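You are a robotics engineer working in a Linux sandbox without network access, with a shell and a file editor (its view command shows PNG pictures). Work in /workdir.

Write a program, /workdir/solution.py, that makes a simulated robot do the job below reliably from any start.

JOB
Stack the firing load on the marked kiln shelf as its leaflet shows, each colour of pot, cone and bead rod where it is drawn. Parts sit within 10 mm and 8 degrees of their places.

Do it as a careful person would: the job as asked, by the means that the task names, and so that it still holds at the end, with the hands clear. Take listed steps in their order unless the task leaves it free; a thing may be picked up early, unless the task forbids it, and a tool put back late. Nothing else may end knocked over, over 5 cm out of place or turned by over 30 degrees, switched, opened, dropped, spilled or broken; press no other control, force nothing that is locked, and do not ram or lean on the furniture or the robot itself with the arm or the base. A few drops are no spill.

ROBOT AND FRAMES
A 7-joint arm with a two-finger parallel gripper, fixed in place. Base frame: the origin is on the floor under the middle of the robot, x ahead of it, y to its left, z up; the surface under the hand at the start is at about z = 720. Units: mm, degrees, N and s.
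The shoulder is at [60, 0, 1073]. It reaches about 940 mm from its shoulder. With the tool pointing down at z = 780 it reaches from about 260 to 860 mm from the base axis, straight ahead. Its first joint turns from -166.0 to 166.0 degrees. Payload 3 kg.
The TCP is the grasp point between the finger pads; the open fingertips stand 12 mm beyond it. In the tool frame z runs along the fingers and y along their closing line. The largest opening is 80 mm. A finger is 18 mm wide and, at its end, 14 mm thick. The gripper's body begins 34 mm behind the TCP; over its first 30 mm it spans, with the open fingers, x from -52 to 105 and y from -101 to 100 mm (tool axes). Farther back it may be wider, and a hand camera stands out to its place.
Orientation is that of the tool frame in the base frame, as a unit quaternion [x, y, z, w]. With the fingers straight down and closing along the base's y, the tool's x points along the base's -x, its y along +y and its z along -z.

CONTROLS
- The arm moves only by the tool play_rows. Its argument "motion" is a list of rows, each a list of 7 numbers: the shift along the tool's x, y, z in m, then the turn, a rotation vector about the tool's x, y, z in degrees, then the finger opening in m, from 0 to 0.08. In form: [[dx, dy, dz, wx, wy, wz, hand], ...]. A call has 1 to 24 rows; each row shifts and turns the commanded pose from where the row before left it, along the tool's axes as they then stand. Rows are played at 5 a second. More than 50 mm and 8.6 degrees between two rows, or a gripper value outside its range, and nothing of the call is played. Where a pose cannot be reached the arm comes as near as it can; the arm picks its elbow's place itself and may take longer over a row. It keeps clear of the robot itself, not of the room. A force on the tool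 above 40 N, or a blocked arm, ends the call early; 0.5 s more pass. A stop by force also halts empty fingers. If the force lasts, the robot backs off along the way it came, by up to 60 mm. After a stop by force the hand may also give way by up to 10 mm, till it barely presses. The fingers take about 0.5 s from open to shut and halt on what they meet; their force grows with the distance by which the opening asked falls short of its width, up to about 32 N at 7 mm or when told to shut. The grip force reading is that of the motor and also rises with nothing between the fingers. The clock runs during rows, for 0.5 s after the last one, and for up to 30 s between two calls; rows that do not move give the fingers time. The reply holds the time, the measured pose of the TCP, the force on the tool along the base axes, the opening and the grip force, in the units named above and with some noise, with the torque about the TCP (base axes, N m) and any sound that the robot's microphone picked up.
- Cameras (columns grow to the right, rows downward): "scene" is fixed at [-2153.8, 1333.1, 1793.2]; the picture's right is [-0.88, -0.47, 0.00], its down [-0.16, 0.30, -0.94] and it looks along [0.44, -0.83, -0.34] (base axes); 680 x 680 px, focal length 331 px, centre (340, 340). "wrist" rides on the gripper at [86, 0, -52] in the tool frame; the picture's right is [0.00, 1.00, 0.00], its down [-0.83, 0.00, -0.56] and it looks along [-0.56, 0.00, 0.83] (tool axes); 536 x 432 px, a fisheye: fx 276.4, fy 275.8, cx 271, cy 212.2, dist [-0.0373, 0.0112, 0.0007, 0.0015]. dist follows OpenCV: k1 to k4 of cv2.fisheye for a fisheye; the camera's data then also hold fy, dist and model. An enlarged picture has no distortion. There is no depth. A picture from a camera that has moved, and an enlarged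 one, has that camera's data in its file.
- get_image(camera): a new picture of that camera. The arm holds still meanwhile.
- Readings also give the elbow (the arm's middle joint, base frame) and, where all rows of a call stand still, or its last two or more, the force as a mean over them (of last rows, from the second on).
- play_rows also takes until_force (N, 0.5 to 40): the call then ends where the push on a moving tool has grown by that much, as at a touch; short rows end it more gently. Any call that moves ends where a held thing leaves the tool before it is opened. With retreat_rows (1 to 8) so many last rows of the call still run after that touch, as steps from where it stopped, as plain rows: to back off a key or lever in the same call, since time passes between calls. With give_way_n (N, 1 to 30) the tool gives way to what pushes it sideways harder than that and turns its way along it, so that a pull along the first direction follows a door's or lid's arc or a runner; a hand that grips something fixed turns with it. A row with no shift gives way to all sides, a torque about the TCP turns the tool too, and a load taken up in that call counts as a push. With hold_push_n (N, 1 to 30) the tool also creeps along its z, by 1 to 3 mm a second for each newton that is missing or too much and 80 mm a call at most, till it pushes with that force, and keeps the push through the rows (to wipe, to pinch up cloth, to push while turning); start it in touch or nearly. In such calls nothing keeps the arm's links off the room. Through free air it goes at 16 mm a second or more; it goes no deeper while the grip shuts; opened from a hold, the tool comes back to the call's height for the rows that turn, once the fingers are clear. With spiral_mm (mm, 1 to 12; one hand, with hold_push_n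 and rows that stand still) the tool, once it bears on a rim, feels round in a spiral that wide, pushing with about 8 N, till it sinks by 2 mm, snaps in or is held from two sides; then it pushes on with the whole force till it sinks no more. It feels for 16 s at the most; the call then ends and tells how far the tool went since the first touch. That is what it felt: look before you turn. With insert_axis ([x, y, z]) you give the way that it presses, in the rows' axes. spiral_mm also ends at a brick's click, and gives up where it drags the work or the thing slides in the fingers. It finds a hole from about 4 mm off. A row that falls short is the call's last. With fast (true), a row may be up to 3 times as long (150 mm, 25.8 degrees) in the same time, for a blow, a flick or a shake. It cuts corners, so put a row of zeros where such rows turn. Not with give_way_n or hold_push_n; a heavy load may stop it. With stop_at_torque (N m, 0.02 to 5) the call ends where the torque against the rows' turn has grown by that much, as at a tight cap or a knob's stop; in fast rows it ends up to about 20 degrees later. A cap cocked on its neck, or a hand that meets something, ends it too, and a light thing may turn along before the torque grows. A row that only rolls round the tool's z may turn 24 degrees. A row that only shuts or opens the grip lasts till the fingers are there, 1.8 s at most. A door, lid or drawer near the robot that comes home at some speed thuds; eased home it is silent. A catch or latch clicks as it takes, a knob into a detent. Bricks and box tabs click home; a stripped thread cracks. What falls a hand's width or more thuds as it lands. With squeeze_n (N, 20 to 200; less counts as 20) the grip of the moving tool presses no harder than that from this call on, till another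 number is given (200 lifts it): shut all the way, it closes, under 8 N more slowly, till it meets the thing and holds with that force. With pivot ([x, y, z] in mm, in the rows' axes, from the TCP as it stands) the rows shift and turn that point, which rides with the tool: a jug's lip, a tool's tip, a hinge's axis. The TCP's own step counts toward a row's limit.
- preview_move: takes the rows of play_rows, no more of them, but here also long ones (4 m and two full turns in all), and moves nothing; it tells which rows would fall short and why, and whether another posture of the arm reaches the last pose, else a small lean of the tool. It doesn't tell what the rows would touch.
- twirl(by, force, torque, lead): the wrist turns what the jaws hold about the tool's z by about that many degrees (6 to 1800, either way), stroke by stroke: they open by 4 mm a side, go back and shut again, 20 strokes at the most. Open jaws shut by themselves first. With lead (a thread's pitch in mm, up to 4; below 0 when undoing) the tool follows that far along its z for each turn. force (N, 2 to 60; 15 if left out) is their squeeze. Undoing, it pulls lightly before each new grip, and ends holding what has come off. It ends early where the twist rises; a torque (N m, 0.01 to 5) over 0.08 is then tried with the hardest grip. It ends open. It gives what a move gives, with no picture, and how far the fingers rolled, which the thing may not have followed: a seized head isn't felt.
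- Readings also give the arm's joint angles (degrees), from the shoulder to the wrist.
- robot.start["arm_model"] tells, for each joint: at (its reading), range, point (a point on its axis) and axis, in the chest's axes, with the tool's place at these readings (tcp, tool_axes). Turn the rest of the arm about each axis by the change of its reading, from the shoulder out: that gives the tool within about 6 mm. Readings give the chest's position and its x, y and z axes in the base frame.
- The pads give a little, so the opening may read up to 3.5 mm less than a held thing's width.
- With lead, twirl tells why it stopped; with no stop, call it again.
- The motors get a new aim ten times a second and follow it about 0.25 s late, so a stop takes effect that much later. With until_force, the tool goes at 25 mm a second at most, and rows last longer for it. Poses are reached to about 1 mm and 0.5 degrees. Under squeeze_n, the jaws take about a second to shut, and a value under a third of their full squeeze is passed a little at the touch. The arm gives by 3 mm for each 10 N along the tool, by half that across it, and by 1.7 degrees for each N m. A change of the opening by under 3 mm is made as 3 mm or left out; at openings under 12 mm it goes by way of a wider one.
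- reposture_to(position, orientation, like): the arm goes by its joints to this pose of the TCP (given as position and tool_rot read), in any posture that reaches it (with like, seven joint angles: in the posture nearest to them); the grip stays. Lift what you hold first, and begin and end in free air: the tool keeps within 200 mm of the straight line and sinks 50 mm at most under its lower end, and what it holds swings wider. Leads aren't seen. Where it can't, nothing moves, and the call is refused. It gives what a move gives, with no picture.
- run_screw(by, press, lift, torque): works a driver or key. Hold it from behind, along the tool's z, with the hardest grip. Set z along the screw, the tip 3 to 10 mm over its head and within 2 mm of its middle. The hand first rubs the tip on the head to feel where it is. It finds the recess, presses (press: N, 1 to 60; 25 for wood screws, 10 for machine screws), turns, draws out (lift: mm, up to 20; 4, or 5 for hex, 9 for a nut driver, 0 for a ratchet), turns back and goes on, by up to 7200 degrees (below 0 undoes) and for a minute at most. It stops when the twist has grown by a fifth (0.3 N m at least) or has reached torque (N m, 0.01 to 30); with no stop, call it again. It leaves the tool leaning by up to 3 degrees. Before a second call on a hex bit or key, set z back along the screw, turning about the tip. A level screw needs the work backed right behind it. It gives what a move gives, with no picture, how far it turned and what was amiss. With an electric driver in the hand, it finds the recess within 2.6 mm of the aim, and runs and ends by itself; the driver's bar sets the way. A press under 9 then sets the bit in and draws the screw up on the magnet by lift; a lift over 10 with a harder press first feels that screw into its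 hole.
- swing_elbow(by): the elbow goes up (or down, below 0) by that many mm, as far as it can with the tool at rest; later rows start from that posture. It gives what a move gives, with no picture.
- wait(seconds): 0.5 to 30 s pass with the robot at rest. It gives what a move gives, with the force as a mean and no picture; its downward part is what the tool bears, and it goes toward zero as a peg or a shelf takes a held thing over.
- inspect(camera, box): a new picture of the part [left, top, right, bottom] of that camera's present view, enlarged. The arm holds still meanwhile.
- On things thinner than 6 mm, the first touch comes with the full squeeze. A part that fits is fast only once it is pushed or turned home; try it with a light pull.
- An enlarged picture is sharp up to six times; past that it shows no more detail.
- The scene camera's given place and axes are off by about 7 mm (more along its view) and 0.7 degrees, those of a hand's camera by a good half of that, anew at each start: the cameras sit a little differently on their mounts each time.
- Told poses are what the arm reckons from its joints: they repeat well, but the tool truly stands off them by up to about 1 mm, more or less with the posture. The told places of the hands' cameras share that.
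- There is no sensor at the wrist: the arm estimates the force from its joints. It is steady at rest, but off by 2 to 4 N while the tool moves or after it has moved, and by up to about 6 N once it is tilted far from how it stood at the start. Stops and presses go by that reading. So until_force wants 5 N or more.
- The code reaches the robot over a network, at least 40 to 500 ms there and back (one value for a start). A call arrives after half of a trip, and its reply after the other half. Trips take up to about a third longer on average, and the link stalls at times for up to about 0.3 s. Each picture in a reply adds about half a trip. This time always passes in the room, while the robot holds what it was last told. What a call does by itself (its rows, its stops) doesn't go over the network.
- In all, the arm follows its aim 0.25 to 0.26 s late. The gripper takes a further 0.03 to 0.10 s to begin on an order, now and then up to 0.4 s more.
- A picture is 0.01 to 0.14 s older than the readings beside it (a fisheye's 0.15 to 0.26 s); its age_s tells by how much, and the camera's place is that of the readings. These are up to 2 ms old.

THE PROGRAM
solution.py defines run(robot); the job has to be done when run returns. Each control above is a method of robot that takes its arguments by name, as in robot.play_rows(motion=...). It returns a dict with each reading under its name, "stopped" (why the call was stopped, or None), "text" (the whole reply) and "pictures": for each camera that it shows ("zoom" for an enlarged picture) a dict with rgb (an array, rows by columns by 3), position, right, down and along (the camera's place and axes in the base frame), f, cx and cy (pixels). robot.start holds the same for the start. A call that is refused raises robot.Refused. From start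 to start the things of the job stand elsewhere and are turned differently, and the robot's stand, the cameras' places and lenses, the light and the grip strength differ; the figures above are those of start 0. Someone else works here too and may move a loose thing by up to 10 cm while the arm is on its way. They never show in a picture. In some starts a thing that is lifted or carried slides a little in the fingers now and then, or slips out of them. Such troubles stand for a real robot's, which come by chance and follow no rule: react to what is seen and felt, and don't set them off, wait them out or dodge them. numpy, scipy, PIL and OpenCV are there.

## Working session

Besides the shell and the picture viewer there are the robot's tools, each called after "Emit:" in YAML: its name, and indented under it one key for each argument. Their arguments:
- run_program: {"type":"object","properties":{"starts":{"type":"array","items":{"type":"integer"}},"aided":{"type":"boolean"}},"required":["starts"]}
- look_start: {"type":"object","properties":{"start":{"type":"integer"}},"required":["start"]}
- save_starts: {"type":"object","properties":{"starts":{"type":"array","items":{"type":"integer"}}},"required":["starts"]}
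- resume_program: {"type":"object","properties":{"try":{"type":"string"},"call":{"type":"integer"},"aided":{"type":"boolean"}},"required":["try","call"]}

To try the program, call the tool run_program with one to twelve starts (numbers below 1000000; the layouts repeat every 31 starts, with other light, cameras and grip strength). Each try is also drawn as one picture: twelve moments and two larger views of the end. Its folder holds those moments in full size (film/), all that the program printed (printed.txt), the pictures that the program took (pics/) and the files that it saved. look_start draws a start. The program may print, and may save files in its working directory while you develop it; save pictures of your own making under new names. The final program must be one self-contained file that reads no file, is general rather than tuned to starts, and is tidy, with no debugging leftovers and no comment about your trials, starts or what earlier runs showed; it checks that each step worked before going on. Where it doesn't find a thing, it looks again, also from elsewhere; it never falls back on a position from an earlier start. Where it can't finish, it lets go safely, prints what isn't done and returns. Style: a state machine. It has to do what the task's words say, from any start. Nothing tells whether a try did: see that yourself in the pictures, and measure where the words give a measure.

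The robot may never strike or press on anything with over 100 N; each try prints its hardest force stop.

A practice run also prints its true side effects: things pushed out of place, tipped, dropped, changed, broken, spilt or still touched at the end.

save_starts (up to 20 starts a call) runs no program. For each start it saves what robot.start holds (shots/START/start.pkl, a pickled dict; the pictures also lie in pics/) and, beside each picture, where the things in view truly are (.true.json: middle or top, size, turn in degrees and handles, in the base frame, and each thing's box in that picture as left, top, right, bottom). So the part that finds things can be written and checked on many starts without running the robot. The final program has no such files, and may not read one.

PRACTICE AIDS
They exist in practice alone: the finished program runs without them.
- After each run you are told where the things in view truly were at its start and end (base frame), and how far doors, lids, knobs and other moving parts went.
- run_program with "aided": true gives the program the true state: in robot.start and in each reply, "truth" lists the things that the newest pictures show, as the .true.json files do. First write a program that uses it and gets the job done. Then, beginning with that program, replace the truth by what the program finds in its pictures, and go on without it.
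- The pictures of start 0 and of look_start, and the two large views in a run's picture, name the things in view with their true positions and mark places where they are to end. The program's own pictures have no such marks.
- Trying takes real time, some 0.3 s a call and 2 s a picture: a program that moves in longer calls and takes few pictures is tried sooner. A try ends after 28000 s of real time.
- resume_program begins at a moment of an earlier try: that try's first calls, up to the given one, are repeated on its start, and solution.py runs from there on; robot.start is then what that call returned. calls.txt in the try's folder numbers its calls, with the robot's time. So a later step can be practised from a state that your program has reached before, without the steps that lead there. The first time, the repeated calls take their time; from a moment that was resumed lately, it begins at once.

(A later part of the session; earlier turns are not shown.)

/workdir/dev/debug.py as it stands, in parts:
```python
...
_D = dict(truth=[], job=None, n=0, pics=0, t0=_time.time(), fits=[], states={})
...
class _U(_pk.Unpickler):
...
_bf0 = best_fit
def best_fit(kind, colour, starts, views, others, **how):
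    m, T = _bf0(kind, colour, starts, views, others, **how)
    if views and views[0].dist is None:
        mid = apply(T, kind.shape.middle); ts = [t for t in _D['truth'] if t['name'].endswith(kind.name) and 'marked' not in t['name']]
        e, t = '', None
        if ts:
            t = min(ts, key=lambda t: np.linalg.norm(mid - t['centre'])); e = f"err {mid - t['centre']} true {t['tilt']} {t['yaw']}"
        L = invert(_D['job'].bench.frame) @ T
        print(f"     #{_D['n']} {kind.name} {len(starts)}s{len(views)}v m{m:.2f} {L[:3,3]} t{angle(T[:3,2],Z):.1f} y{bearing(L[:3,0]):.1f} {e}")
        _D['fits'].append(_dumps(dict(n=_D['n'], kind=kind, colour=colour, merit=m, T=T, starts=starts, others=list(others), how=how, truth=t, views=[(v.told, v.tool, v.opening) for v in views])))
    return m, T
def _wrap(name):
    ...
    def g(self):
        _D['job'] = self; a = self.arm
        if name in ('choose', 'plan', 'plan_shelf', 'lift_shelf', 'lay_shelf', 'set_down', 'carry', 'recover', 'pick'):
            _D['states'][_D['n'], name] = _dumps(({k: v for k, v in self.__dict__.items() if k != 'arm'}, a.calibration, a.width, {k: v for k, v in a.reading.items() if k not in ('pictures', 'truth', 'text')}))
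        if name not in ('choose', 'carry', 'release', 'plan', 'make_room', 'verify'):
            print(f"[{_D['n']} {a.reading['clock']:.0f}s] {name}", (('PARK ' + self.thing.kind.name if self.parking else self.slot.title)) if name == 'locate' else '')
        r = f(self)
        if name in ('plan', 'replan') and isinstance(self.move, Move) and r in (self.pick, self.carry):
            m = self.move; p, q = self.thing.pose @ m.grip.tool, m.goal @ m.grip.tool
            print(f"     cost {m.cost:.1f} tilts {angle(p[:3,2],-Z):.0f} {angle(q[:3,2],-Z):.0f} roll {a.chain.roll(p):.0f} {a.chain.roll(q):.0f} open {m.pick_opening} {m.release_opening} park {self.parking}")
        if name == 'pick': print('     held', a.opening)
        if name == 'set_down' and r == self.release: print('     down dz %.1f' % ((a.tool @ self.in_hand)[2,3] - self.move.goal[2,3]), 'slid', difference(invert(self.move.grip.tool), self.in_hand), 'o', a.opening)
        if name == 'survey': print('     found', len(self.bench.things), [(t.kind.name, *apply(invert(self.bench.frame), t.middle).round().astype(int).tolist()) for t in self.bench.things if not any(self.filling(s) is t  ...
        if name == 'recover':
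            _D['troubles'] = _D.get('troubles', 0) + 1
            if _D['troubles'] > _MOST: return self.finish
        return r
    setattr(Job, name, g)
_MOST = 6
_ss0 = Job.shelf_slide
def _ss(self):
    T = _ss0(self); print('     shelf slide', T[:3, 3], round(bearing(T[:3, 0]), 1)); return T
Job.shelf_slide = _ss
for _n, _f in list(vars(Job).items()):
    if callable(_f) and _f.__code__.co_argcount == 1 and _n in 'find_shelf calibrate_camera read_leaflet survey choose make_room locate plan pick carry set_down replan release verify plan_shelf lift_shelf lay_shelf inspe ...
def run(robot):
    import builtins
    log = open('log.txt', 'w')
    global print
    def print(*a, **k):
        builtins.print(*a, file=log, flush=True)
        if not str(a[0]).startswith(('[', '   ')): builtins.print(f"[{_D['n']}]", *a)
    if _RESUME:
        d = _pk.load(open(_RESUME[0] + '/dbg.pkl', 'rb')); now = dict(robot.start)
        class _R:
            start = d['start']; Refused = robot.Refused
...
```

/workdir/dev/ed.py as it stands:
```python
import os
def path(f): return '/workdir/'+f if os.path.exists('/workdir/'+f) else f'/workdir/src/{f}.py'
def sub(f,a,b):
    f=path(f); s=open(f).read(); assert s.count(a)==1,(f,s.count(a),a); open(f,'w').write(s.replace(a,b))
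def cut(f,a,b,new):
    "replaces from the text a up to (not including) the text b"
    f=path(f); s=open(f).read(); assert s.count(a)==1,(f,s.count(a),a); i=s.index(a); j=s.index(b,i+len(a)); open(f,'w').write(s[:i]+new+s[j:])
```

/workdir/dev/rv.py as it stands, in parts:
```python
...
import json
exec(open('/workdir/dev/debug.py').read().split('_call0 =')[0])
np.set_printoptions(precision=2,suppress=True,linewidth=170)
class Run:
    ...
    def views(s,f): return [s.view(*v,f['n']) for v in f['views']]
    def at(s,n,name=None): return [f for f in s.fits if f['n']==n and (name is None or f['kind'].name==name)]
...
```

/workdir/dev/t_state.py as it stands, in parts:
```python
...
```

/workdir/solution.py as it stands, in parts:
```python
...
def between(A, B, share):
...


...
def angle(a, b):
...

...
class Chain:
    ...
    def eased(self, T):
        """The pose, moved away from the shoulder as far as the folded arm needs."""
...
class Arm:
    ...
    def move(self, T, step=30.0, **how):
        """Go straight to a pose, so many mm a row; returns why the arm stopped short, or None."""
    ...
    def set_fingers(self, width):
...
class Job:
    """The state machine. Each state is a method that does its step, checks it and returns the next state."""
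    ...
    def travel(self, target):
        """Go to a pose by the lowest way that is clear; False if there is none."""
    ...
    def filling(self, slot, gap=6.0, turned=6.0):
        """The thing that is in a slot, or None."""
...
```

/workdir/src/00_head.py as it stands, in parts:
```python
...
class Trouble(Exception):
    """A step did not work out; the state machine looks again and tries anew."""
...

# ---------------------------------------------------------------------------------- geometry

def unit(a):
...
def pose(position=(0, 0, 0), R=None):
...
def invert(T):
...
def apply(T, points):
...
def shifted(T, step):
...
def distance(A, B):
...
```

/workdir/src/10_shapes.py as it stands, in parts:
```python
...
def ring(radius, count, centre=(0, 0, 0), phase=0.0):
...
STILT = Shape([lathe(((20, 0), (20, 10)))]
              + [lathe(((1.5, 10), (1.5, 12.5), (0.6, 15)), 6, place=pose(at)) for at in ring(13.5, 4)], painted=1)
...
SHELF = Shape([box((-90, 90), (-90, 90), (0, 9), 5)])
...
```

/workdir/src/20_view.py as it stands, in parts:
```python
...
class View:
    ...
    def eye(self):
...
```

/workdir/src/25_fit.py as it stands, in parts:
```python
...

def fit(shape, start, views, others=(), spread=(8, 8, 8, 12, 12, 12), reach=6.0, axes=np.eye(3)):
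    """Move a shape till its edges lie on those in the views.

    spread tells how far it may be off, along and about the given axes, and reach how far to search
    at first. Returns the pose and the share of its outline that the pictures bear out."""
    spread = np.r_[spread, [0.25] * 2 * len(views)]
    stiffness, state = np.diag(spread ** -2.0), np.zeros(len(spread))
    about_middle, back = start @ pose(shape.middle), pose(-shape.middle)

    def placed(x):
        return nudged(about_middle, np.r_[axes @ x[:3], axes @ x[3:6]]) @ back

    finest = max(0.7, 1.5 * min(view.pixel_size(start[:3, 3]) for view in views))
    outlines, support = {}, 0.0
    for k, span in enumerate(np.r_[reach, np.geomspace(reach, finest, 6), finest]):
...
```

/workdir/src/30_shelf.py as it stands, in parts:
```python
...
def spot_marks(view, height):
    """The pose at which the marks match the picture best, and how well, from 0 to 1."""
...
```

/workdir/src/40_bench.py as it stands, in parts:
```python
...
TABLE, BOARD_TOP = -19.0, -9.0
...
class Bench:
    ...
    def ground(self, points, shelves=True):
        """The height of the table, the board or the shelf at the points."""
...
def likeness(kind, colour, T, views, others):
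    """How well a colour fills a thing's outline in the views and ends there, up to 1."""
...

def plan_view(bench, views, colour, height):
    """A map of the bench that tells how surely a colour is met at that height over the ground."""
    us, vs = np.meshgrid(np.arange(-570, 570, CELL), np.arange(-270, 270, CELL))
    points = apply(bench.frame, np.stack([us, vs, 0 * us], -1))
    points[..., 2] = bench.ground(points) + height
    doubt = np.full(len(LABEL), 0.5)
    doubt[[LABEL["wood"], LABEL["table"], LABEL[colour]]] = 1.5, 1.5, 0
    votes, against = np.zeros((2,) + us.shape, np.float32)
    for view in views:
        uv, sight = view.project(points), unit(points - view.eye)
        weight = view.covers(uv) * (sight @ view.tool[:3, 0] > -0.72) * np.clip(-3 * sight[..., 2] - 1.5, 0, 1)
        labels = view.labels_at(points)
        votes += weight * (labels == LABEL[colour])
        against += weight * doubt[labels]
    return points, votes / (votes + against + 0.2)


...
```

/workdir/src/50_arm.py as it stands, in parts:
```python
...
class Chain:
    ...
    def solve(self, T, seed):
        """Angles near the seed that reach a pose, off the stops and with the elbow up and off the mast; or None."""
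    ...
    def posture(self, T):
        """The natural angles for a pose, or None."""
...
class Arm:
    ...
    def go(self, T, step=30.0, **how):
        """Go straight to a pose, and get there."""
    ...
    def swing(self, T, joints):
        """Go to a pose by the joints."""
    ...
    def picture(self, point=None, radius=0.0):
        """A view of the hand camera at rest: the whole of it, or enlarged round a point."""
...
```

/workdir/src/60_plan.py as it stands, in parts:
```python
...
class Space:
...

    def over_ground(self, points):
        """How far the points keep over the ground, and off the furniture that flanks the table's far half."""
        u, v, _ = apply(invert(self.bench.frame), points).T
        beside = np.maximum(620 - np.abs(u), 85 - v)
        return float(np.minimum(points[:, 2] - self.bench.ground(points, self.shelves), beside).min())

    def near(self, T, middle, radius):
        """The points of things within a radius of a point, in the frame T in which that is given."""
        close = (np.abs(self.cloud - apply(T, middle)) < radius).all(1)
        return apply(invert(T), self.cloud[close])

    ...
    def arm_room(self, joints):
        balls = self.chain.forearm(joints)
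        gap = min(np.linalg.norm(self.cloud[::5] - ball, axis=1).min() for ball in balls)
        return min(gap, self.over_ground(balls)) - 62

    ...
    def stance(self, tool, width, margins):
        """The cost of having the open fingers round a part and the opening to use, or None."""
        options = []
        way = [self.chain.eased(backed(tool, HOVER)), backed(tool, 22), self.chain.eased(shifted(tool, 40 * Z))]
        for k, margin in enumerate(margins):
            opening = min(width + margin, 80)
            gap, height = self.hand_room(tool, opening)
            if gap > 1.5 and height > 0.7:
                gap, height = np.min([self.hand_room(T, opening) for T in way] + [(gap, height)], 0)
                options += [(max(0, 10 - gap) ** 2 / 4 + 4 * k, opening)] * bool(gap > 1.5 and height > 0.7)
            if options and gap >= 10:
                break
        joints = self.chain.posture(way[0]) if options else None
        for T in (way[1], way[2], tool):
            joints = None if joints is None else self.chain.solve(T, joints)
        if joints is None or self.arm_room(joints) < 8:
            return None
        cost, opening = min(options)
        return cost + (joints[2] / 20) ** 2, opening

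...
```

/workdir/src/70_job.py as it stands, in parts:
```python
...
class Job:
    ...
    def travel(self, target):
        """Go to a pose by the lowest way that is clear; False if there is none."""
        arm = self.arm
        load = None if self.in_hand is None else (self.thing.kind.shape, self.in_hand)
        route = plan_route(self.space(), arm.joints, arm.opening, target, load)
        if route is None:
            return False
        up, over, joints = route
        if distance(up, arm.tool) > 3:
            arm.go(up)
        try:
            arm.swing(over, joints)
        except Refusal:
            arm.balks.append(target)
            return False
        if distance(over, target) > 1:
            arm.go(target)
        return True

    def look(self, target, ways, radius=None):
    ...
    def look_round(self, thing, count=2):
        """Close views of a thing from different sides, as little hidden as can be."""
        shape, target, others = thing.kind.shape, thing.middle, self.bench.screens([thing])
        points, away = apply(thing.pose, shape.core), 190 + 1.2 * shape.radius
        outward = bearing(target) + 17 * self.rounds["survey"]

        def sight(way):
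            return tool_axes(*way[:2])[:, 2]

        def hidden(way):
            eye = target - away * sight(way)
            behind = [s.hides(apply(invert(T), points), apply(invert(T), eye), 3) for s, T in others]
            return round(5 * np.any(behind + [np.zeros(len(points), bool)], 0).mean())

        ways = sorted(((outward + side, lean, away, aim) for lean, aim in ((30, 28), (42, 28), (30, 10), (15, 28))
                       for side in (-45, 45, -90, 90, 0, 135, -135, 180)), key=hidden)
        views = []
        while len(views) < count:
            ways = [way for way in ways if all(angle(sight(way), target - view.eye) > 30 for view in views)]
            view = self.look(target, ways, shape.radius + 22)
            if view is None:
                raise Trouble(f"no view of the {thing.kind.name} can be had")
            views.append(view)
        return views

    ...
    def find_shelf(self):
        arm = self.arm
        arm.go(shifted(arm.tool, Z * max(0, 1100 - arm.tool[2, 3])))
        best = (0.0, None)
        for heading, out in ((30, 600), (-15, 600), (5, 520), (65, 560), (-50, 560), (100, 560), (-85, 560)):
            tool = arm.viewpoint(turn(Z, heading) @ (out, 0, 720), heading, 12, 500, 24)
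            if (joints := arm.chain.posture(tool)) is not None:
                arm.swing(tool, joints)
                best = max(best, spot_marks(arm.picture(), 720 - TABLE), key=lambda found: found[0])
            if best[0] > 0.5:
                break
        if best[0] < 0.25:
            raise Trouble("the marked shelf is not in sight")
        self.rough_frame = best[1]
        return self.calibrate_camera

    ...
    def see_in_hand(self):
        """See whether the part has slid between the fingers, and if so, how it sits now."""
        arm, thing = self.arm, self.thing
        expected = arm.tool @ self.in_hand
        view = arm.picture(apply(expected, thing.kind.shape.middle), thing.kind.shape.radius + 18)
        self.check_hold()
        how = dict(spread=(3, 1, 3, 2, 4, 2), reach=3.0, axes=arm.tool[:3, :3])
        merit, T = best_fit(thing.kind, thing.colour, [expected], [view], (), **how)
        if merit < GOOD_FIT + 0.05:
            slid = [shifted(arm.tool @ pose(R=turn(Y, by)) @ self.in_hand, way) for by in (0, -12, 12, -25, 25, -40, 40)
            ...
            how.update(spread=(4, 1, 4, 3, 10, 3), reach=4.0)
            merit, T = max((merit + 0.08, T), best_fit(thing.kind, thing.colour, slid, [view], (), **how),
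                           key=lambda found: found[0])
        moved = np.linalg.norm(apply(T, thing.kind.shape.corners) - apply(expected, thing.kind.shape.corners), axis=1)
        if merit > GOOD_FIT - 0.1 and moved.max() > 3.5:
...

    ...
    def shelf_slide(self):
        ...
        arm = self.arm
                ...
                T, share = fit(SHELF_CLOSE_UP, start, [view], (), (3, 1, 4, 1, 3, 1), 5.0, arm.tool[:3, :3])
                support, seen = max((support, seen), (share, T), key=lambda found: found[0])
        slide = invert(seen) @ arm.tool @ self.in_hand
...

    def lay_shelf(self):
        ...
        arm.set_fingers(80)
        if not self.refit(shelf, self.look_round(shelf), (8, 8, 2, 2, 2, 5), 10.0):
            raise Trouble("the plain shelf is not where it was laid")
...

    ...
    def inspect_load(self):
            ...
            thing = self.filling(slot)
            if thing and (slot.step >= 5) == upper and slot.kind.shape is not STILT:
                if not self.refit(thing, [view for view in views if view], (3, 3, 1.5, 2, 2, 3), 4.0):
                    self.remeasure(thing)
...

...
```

```bash
cd /workdir/dev; export OMP_NUM_THREADS=1; cat > t_pol2.py <<'E'
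from rv import *
def err(f,T):
    m=apply(T,f['kind'].shape.middle+(np.array([0,-2.39,0]) if 0 else 0)); return np.linalg.norm(m-f['truth']['centre'])
def mer(f,T,s,V): return s*likeness(f['kind'],f['colour'],T,V,f['others'])
def many(f,V,tries):
    h=dict(f['how']); h.pop('reach',0)
    fs=sorted((fit(f['kind'].shape,T,V,f['others'],reach=r,**h) for T,r in tries),key=lambda x:-x[1])[:3]
    return max(((mer(f,T,s,V),T) for T,s in fs),key=lambda x:x[0])
for run in sys.argv[1:]:
    r=Run(run)
    for f in r.fits:
        if f['merit']>0.68 or not f['truth'] or f['kind'].name=='shelf' and f['merit']>0.62: continue
        V=r.views(f); R=f['how'].get('reach',6.)
        a=many(f,V,[(T,R*k) for T in f['starts'] for k in (1,.4)])
        b=many(f,V,[(T,R*k) for T in f['starts'] for k in (1,.4)]+[(shifted(a[1],d),2.) for d in ring(2,6)])
        print(run,f['n'],f['kind'].name,len(f['starts']),len(V),'m %.2f e %.1f | %.2f %.1f | %.2f %.1f'%(f['merit'],err(f,f['T']),a[0],err(f,a[1]),b[0],err(f,b[1])),flush=True)
E
python3 t_pol2.py 015_start1{0,1,2,3,4,5} 014_start{0,2,3,5} > /tmp/a.txt & python3 t_pol2.py 015_start{33,38,40,66,101} 014_start{6,7,8,9} > /tmp/b.txt; wait; cat /tmp/a.txt /tmp/b.txt | sort -k3,3 -s | cut -c5- | head -120
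```

```text
start2 488 cone 1 1 m 0.61 e 3.6 | 0.73 4.8 | 0.77 5.8
start8 491 cone 1 2 m 0.68 e 2.2 | 0.68 2.2 | 0.85 2.1
start10 353 post 1 3 m 0.55 e 1.3 | 0.55 1.3 | 0.55 1.3
start11 316 post 1 1 m 0.47 e 3.3 | 0.93 1.4 | 0.93 1.5
start11 322 post 2 2 m 0.51 e 1.7 | 0.86 1.8 | 0.86 1.8
start11 322 post 3 2 m 0.50 e 1.8 | 0.50 1.8 | 0.86 1.8
start11 373 post 1 1 m 0.64 e 2.8 | 0.91 1.4 | 0.91 1.4
start11 382 post 1 3 m 0.48 e 2.0 | 0.48 2.0 | 0.48 2.0
start12 291 post 1 1 m 0.64 e 1.3 | 0.91 0.7 | 0.91 0.6
start12 321 post 1 1 m 0.57 e 1.9 | 0.88 1.3 | 0.90 1.2
start13 354 post 1 3 m 0.59 e 1.6 | 0.59 1.6 | 0.59 1.7
start14 349 post 1 1 m 0.61 e 2.2 | 0.76 1.4 | 0.78 1.4
start14 358 post 1 3 m 0.62 e 1.0 | 0.63 1.0 | 0.64 1.0
start14 358 post 1 3 m 0.59 e 1.5 | 0.59 1.5 | 0.60 1.1
start15 290 post 1 1 m 0.49 e 2.3 | 0.92 1.4 | 0.92 1.4
start0 324 post 1 1 m 0.59 e 1.2 | 0.90 1.3 | 0.90 1.3
start0 393 post 1 3 m 0.66 e 1.1 | 0.77 1.1 | 0.77 1.2
start0 393 post 1 3 m 0.46 e 0.9 | 0.46 0.9 | 0.46 1.0
start3 291 post 1 1 m 0.62 e 3.2 | 0.94 1.2 | 0.94 1.1
start5 328 post 1 3 m 0.66 e 0.7 | 0.66 0.7 | 0.67 0.7
start33 359 post 1 3 m 0.61 e 0.6 | 0.61 0.6 | 0.61 0.6
start38 288 post 1 1 m 0.60 e 2.1 | 0.93 1.2 | 0.94 1.3
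start38 327 post 1 3 m 0.62 e 1.7 | 0.62 1.7 | 0.62 1.7
start66 324 post 1 3 m 0.67 e 0.5 | 0.67 0.5 | 0.67 0.5
start66 324 post 1 3 m 0.65 e 0.9 | 0.65 0.9 | 0.65 0.9
start101 348 post 1 1 m 0.61 e 2.7 | 0.89 0.9 | 0.90 0.9
start7 331 post 1 3 m 0.49 e 1.1 | 0.49 1.1 | 0.49 1.1
start8 319 post 1 1 m 0.61 e 1.7 | 0.90 0.6 | 0.90 0.6
start8 328 post 1 3 m 0.60 e 1.2 | 0.60 1.2 | 0.61 1.2
start9 327 post 1 3 m 0.48 e 1.4 | 0.54 1.4 | 0.54 1.4
start10 214 pot 1 1 m 0.66 e 1.5 | 0.67 1.5 | 0.68 1.6
start12 220 pot 1 1 m 0.67 e 1.0 | 0.67 1.0 | 0.68 1.0
start10 635 rack 1 3 m 0.65 e 1.2 | 0.65 1.2 | 0.65 1.2
start12 382 rack 1 1 m 0.66 e 1.5 | 0.68 1.0 | 0.70 2.1
start14 397 rack 5 2 m 0.66 e 1.2 | 0.66 1.2 | 0.66 1.2
start14 397 rack 1 2 m 0.66 e 1.2 | 0.66 1.2 | 0.66 1.2
start14 410 rack 1 1 m 0.66 e 2.0 | 0.66 2.0 | 0.67 2.1
start7 390 rack 1 1 m 0.68 e 1.3 | 0.68 1.3 | 0.68 1.3
start14 391 shelf 1 2 m 0.57 e 1.7 | 0.57 1.7 | 0.70 1.0
start15 369 shelf 1 2 m 0.56 e 3.5 | 0.73 1.8 | 0.73 1.8
start15 607 shelf 1 3 m 0.62 e 1.4 | 0.63 1.4 | 0.63 1.4
start5 361 shelf 1 2 m 0.59 e 2.1 | 0.59 2.1 | 0.59 2.1
start5 603 shelf 1 3 m 0.61 e 1.4 | 0.61 1.4 | 0.62 1.4
start10 97 stilt 1 1 m 0.66 e 0.9 | 0.66 0.9 | 0.67 0.8
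start10 158 stilt 1 1 m 0.67 e 1.8 | 0.67 1.8 | 0.67 1.9
start11 58 stilt 1 1 m 0.00 e 63.3 | 0.00 63.3 | 0.00 62.4
start11 157 stilt 1 1 m 0.65 e 1.3 | 0.66 1.3 | 0.66 1.4
start13 124 stilt 1 1 m 0.65 e 1.2 | 0.65 1.2 | 0.66 0.9
start14 128 stilt 1 1 m 0.67 e 2.0 | 0.69 1.9 | 0.70 1.8
start14 157 stilt 1 1 m 0.62 e 1.2 | 0.62 1.2 | 0.64 1.2
start0 163 stilt 1 1 m 0.66 e 1.5 | 0.66 1.5 | 0.86 1.6
start2 69 stilt 1 1 m 0.67 e 1.4 | 0.67 1.4 | 0.68 1.4
start5 69 stilt 1 1 m 0.67 e 1.1 | 0.67 1.1 | 0.69 1.0
start38 67 stilt 1 1 m 0.67 e 1.1 | 0.67 1.1 | 0.67 1.1
start66 70 stilt 1 1 m 0.66 e 2.1 | 0.68 1.8 | 0.68 1.8
start66 127 stilt 1 1 m 0.63 e 1.2 | 0.64 1.2 | 0.64 1.2
start101 118 stilt 1 1 m 0.00 e 70.2 | 0.00 68.3 | 0.00 70.6
start8 100 stilt 1 1 m 0.60 e 1.0 | 0.60 1.0 | 0.71 0.5
start8 116 stilt 5 2 m 0.58 e 1.0 | 0.58 1.0 | 0.79 1.1
```

```bash
cd /workdir/dev; cat > /tmp/e.py <<'E'
import sys; sys.path.insert(0,'/workdir/dev')
from ed import *
cut('40_bench','def best_fit(','def plan_view(','''def best_fit(kind, colour, starts, views, others, reach=6.0, **how):
    """The best of the fits from several starts, as its merit (up to 1) and its pose.

    A fit may catch on a printed line or on another thing's edge, so a poor one is shaken loose."""
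    def best_of(tries):
        fits = sorted((fit(kind.shape, T, views, others, reach=far, first=step, **how) for T, far, step in tries),
                      key=lambda found: -found[1])
        return best((support * likeness(kind, colour, T, views, others), T) for T, support in fits[:3])

    close = views[0].dist is None
    merit, T = best_of(itertools.product(starts, (reach, 0.4 * reach) if close else (reach,), [0 * Z]))
    return best([(merit, T), best_of((T, 2.0, step) for step in ring(2, 6))]) if close and merit < 0.8 else (merit, T)


''')
sub('25_fit','reach=6.0, axes=np.eye(3)):','reach=6.0, axes=np.eye(3), first=0 * Z):')
sub('25_fit','''    spread tells how far it may be off, along and about the given axes, and reach how far to search
    at first. Returns the pose and the share of its outline that the pictures bear out."""''','''    spread tells how far it may be off, along and about the given axes, and reach how far to search
    after a first shift. Returns the pose and the share of its outline that the pictures bear out."""''')
sub('25_fit','np.diag(spread ** -2.0), np.zeros(len(spread))','np.diag(spread ** -2.0), np.r_[first, np.zeros(len(spread) - 3)]')
sub('00_head','''# ---------------------------------------------------------------------------------- geometry
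''','''def best(findings):
    """The finding, of pairs (merit, what was found), with the highest merit."""
    return max(findings, key=lambda found: found[0])


# ---------------------------------------------------------------------------------- geometry
''')
cut('60_plan','    def over_ground(','    def near(','''    def over_ground(self, points, radius=0.0):
        """How far balls keep over the ground. Tall furniture flanks the far half of the table."""
        u, v, _ = apply(invert(self.bench.frame), points).T
        if np.any((np.abs(u) > 612 - radius) & (v > 85 - radius)):
            return -np.inf
        return float((points[:, 2] - self.bench.ground(points, self.shelves)).min()) - radius

''')
sub('60_plan','return min(gap, self.over_ground(balls)) - 62','return min(gap - 62, self.over_ground(balls, 62))')
sub('60_plan','''        joints = self.chain.posture(way[0]) if options else None
        for T in (way[1], way[2], tool):
            joints = None if joints is None else self.chain.solve(T, joints)
        if joints is None or self.arm_room(joints) < 8:
            return None
''','''        joints = self.chain.posture(way[0]) if options else None
        for T in way + [tool]:
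            joints = None if joints is None else self.chain.solve(T, joints)
            if joints is None or self.arm_room(joints) < 8:
                return None
''')
sub('70_job','''        if route is None:
            return False
        up, over, joints = route
        if distance(up, arm.tool) > 3:
            arm.go(up)
        try:
            arm.swing(over, joints)
        except Refusal:
            arm.balks.append(target)
            return False
        if distance(over, target) > 1:
            arm.go(target)
        return True
''','''        if route:
            up, over, joints = route
            if distance(up, arm.tool) > 3:
                arm.go(up)
            with contextlib.suppress(Refusal):
                arm.swing(over, joints)
                if distance(over, target) > 1:
                    arm.go(target)
                return True
        arm.balks.append(target)
        return False
''')
sub('70_job','''        ways = sorted(((outward + side, lean, away, aim) for lean, aim in ((30, 28), (42, 28), (30, 10), (15, 28))
''','''        slants = ((48, 30),) * (shape is SHELF) + ((30, 28), (42, 28), (30, 10), (15, 28))
        ways = sorted(((outward + side, lean, away, aim) for lean, aim in slants
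''')
sub('70_job','''        best = (0.0, None)
''','''        support, frame = 0.0, None
''')
sub('70_job','''                best = max(best, spot_marks(arm.picture(), 720 - TABLE), key=lambda found: found[0])
            if best[0] > 0.5:
                break
        if best[0] < 0.25:
            raise Trouble("the marked shelf is not in sight")
        self.rough_frame = best[1]
''','''                support, frame = best([(support, frame), spot_marks(arm.picture(), 720 - TABLE)])
            if support > 0.5:
                break
        if support < 0.25:
            raise Trouble("the marked shelf is not in sight")
        self.rough_frame = frame
''')
sub('70_job','''            merit, T = max((merit + 0.08, T), best_fit(thing.kind, thing.colour, slid, [view], (), **how),
                           key=lambda found: found[0])
''','''            merit, T = best([(merit + 0.08, T), best_fit(thing.kind, thing.colour, slid, [view], (), **how)])
''')
sub('70_job','support, seen = max((support, seen), (share, T), key=lambda found: found[0])','support, seen = best([(support, seen), (share, T)])')
sub('70_job','self.look_round(shelf), (8, 8, 2, 2, 2, 5), 10.0)','self.look_round(shelf), (8, 8, 1, 0.6, 0.6, 5), 10.0)')
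sub('70_job','''slot.kind.shape is not STILT:
                if not self.refit''','''slot.kind.shape not in (STILT, SHELF):
                if not self.refit''')
E
python3 /tmp/e.py; grep -n "best\b" ../src/*.py | grep -v "best(" | cut -c1-150; cat ../src/45_leaflet.py | sed -n 55,102p
```

```text
../src/20_view.py:142:    best, rows = merit.argmax(1) + 1, np.arange(len(uv))
../src/20_view.py:143:    a, b, c = (slope[rows, best + k] for k in (-1, 0, 1))
../src/20_view.py:144:    found = offsets[best] + step * np.clip(0.5 * (a - c) / np.minimum(a - 2 * b + c, -1e-6), -0.5, 0.5)
../src/20_view.py:145:    return uv, across, found, strength[rows, best] ** 2 * (merit.max(1) > 0) * view.covers(uv)
../src/30_shelf.py:18:    """The pose at which the marks match the picture best, and how well, from 0 to 1."""
../src/30_shelf.py:27:    best = (0.0, None)
../src/30_shelf.py:34:        if score > best[0]:
../src/30_shelf.py:35:            best = (score, flat(*(origin + (np.array(corner) + half) * cell), height, yaw))
../src/30_shelf.py:36:    return best
../src/40_bench.py:80:    """The best of the fits from several starts, as its merit (up to 1) and its pose.
../src/40_bench.py:134:    best, found = scores.max(0), []
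../src/40_bench.py:135:    while len(found) < count and best.max() > 0.15:
../src/40_bench.py:136:        row, column = np.unravel_index(best.argmax(), best.shape)
../src/40_bench.py:139:        cv2.circle(best, (int(column), int(row)), int(0.7 * kind.shape.radius / CELL), 0, -1)
../src/45_leaflet.py:41:    best = sorted(guesses, key=lambda guess: -guess[0])[:3]
../src/45_leaflet.py:42:    return max((fit(PAGE, T, [view], spread=(10, 10, 5, 2, 2, 3)) for _, T in best), key=lambda f: f[1])
../src/60_plan.py:130:    best = None
../src/60_plan.py:132:        if rough[end, g] >= (best.cost - 1 if best else np.inf) or len(stances) > 700:
../src/60_plan.py:136:        if place and (best is None or rough[end, g] + pick[0] + place[0] < best.cost):
../src/60_plan.py:137:            best = Move(rough[end, g] + pick[0] + place[0], grips[g], pick[1], ends[end], place[1])
../src/60_plan.py:138:    return best
                    for order in itertools.permutations(colours))
    return dict(zip(spots, ranked[0][1])) if ranked[1][0] > ranked[0][0] + 0.3 else None


class Slot:
    """A place that a part has to end in. on: the slots whose parts it covers."""

    def __init__(self, step, name, colour, where, T, on=()):
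        self.step, self.kind, self.colour, self.pose, self.on = step, KINDS[name], colour, T, on
        self.title = f"{colour} {name} ({where})"

    def suits(self, thing):
        return thing.kind is self.kind and thing.colour == self.colour

    def blocked_by(self, thing):
        points = apply(invert(self.pose) @ thing.pose, thing.kind.shape.skin)
        return self.kind.shape.hull.gap(points).min() < 3

    def miss(self, thing):
        """How far a thing is from this place, and by how much it is turned against it."""
        gap = np.linalg.norm(thing.middle - apply(self.pose, self.kind.shape.middle))
        turned = min(np.linalg.norm(turn_vector(invert(self.pose @ same) @ thing.pose)) for same in self.kind.alike)
        if self.kind.name in ("pot", "rod"):
            own = 2 if self.kind.name == "pot" else 0
            turned = angle(thing.pose[:3, own], self.pose[:3, own])
            turned = turned if self.kind.name == "pot" else min(turned, 180 - turned)
        return gap, turned


def loading_order(frame, colours):
    """The slots of the load, in the order of the leaflet's steps."""
    def slot(step, name, colour, where, spot, on=()):
        return Slot(step, name, colour, where, frame @ pose(spot), on)

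    stilts = {where: slot(2, "stilt", "clay", where, (*at, 0)) for where, at in RINGS.items()}
    pots = [slot(3, "pot", colours["pot"][where], where, (*at, 15), [stilts[where]]) for where, at in RINGS.items()]
    posts = [slot(4, "post", "tan", where, (*at, 0)) for where, at in SQUARES.items()]
    lower = [*stilts.values(), *pots, *posts]
    shelf = slot(5, "shelf", "white", "on the posts", (0, 0, 70), lower)
    rack = slot(6, "rack", "tan", "back", (0, 35, 79), [shelf])
    holder = slot(6, "holder", "clay", "front", (0, -50, 79), [shelf])
    cones = [slot(7, "cone", colours["cone"][where], where, (u, -50, 79 + HOLE_FLOOR), [holder])
             for where, u in (("left", -32), ("middle", 0), ("right", 32))]
    rods = [slot(8, "rod", colours["rod"][where], where, (0, 35 + v, 79 + ROD_IN_NOTCH), [rack])
            for where, v in (("front", -16), ("back", 16))]
    return [*lower, shelf, rack, holder, *cones, *rods]
```

```bash
cd /workdir; sed -i -E 's/\bbest\(/likeliest(/g' src/00_head.py src/40_bench.py src/70_job.py; grep -n "likeliest" src/*.py | cut -c1-170; sed -n '1,/\[134/p' runs/015_start13/log.txt | cut -c1-160 | tail -34; grep -h "down dz" runs/01[45]*/log.txt | awk '{print $3}' | sort -n | awk '{a[NR]=$1} END{print a[1],a[2],a[3],a[int(NR/2)],a[NR-2],a[NR-1],a[NR],NR}'
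```

```text
src/00_head.py:29:def likeliest(findings):
src/40_bench.py:86:        return likeliest((support * likeness(kind, colour, T, views, others), T) for T, support in fits[:3])
src/40_bench.py:90:    return likeliest([(merit, T), best_of((T, 2.0, step) for step in ring(2, 6))]) if close and merit < 0.8 else (merit, T)
src/70_job.py:128:                support, frame = likeliest([(support, frame), spot_marks(arm.picture(), 720 - TABLE)])
src/70_job.py:334:            merit, T = likeliest([(merit + 0.08, T), best_fit(thing.kind, thing.colour, slid, [view], (), **how)])
src/70_job.py:489:                support, seen = likeliest([(support, seen), (share, T)])
     cost 3.0 tilts 12 12 roll 30 21 open 56 50 park False
[55 98s] pick 
     #58 stilt 1s1v m0.85 [167.1 -66.1  -8.5] t0.4 y-33.8 err [-0.8 -0.6  0.2] true 0 -79.0
     held 38.4
[65 117s] set_down 
     #67 stilt 1s1v m0.77 [-53.8  29.6  40.1] t0.7 y0.4 err [-1.1  0.4 -0.2] true 1 -45.0
     stop 71 stopped in row 7 z 754.5 F [0.1, -2.3, 1.1]
     down dz 0.2 slid [0. 0. 0. 0. 0. 0.] o 38.4
     #77 stilt 1s1v m0.86 [-54.5  30.2   0.6] t0.1 y0.3 err [-1.4 -0.8  0.3] true 0 -45.0
[77 133s] locate clay stilt (right)
     #83 stilt 2s2v m0.87 [250.2 -14.8  -9.3] t0.6 y-0.0 err [-0.7 -0.1 -0.6] true 0 -45.0
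     #83 stilt 6s2v m0.87 [250.2 -14.8  -9.3] t0.5 y0.0 err [-0.7 -0.1 -0.6] true 0 -45.0
     cost 0.0 tilts 1 0 roll -7 11 open 56 50 park False
[83 142s] pick 
     #86 stilt 1s1v m0.82 [250.  -14.8  -9. ] t0.6 y0.1 err [-0.9  0.1 -0.3] true 0 -45.0
     held 38.4
[93 158s] set_down 
     #95 stilt 1s1v m0.69 [53.9 29.8 40.8] t1.8 y-0.1 err [-0.8  0.4  0.5] true 1 -44.0
     stop 99 stopped in row 7 z 753.6 F [-1.5, -3.3, -0.5]
     down dz 1.1 slid [0. 0. 0. 0. 0. 0.] o 38.4
     #105 stilt 1s1v m0.82 [53.4 29.4  0.3] t0.1 y0.3 err [-0.6 -0.6 -0. ] true 0 -45.0
[105 174s] locate clay stilt (front)
     #111 stilt 2s2v m0.85 [332.9 -43.9  -8.7] t0.4 y9.1 err [-0.9 -0.1  0. ] true 0 54.0
     #111 stilt 6s2v m0.86 [332.9 -43.9  -8.7] t0.3 y99.0 err [-0.9 -0.1  0. ] true 0 54.0
     cost 1.2 tilts 0 0 roll 22 -31 open 56 50 park False
[111 183s] pick 
     #114 stilt 1s1v m0.88 [333.  -44.   -8.5] t0.4 y99.1 err [-0.9 -0.3  0.2] true 0 54.0
     held 38.5
[122 202s] set_down 
     #124 stilt 1s1v m0.65 [ -2.2 -39.9  35.1] t1.8 y-178.5 err [-0.9 -0.1  0.8] true 0 139.0
     stop 128 stopped in row 5 z 759.2 F [-1.4, -1.2, 0.5]
     down dz 1.4 slid [-2.1  0.9  5.4  0.1  1.6 -1.6] o 37.9
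     #134 stilt 1s1v m0.82 [  0.3 -39.9   0.5] t0.1 y-178.0 err [-1.1 -0.1  0.2] true 0 137.0
[134 216s] locate blue pot (left)
-1.5 -1.1 -1.0 0.6 1.9 1.9 2.0 304
```

```bash
cd /workdir/dev; cat > /tmp/e.py <<'E'
import sys; sys.path.insert(0,'/workdir/dev')
from ed import *
sub('40_bench','''    return likeliest([(merit, T), best_of((T, 2.0, step) for step in ring(2, 6))]) if close and merit < 0.8 else (merit, T)
''','''    if close and merit < 0.8:
        merit, T = likeliest([(merit, T), best_of((T, 2.0, step) for step in ring(2, 6))])
    return merit, T
''')
sub('70_job','''            merit, T = likeliest([(merit + 0.08, T), best_fit(thing.kind, thing.colour, slid, [view], (), **how)])
''','''            merit, T = likeliest([(merit + 0.08, T), best_fit(thing.kind, thing.colour, slid, [view], (), **how)])
''')
sub('dev/debug.py','''_MOST = 6
''','''_MOST = 6
_DROPS = {}
_carry0 = Job.carry
def _carry(self):
    "fault injection: lets a part fall"
    a = self.arm; rng = _D.setdefault('rng', np.random.default_rng(int(abs(a.calibration.mounting[0, 3]) * 1e6)))
    done = _D.setdefault('dropped', [])
    if self.thing.kind.name not in done and rng.random() < _DROPS.get(self.thing.kind.name, 0):
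        done.append(self.thing.kind.name); share = rng.choice([0, 0, .3, .6, 1])
        if share:
            T = between(a.tool, shifted(self.move.goal @ invert(self.in_hand), 40 * Z), share)
            any(self.travel(a.chain.eased(shifted(T, dz * Z))) for dz in ((0,) if share == 1 else (40, 80, 120)))
        L = invert(self.bench.frame) @ a.tool @ self.in_hand
        print('DROP', self.thing.title, share, L[:3, 3]); a.set_fingers(min(80, a.opening + 9)); a.set_fingers(0); _D['troubles'] = _D.get('troubles', 0) - 2
    return _carry0(self)
_carry.__name__ = 'carry'; Job.carry = _carry
''')
sub('dev/debug.py',"""[(t.kind.name, *apply(invert(self.bench.frame), t.middle).round().astype(int).tolist()) for t in self.bench.things if not any(self.filling(s) is t for s in self.slots)] if self.rounds['survey'] > 1 else '')""",
"""' '.join(f"{t.kind.name}{apply(invert(self.bench.frame), t.middle).round().astype(int).tolist()}t{angle(t.pose[:3,2],Z):.0f}".replace(' ','') for t in self.bench.things if not any(self.filling(s) is t for s in self.slots)) if self.rounds['survey'] > 1 else '')""")
E
python3 /tmp/e.py; cat > build.sh <<'E'
#!/bin/bash
# build.sh [debug [run call state]]: concatenates src/*.py into solution.py, with dev/debug.py appended if asked; env DROPS="dict(pot=.3)" injects drops
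cd /workdir; cat src/*.py ${1:+dev/debug.py} > solution.py
[ -n "$2" ] && sed -i "s#^_RESUME = None#_RESUME = ('/workdir/runs/$2', $3, '$4')#" solution.py
[ -n "$DROPS" ] && sed -i "s#^_DROPS = {}#_DROPS = $DROPS#" solution.py
python3 -m py_compile solution.py && wc -l solution.py
E
DROPS="dict(stilt=.25,pot=.3,post=.2,rack=.5,holder=.5,rod=.4,cone=.15)" ./build.sh debug; export OMP_NUM_THREADS=1; python3 t_state.py 015_start3:294; python3 - <<'E'
from rv import *
r=Run('015_start11'); f=r.at(316)[-1]; print(best_fit(f['kind'],f['colour'],f['starts'],r.views(f),f['others'],**f['how'])[0])
E
```

```text
1964 solution.py
cost 41.2 tilts 40 50 goal [-375. -145.   61.] tilt 180 yaw 90 open 41 35
0.23898768424987793
0.93083260226209
```

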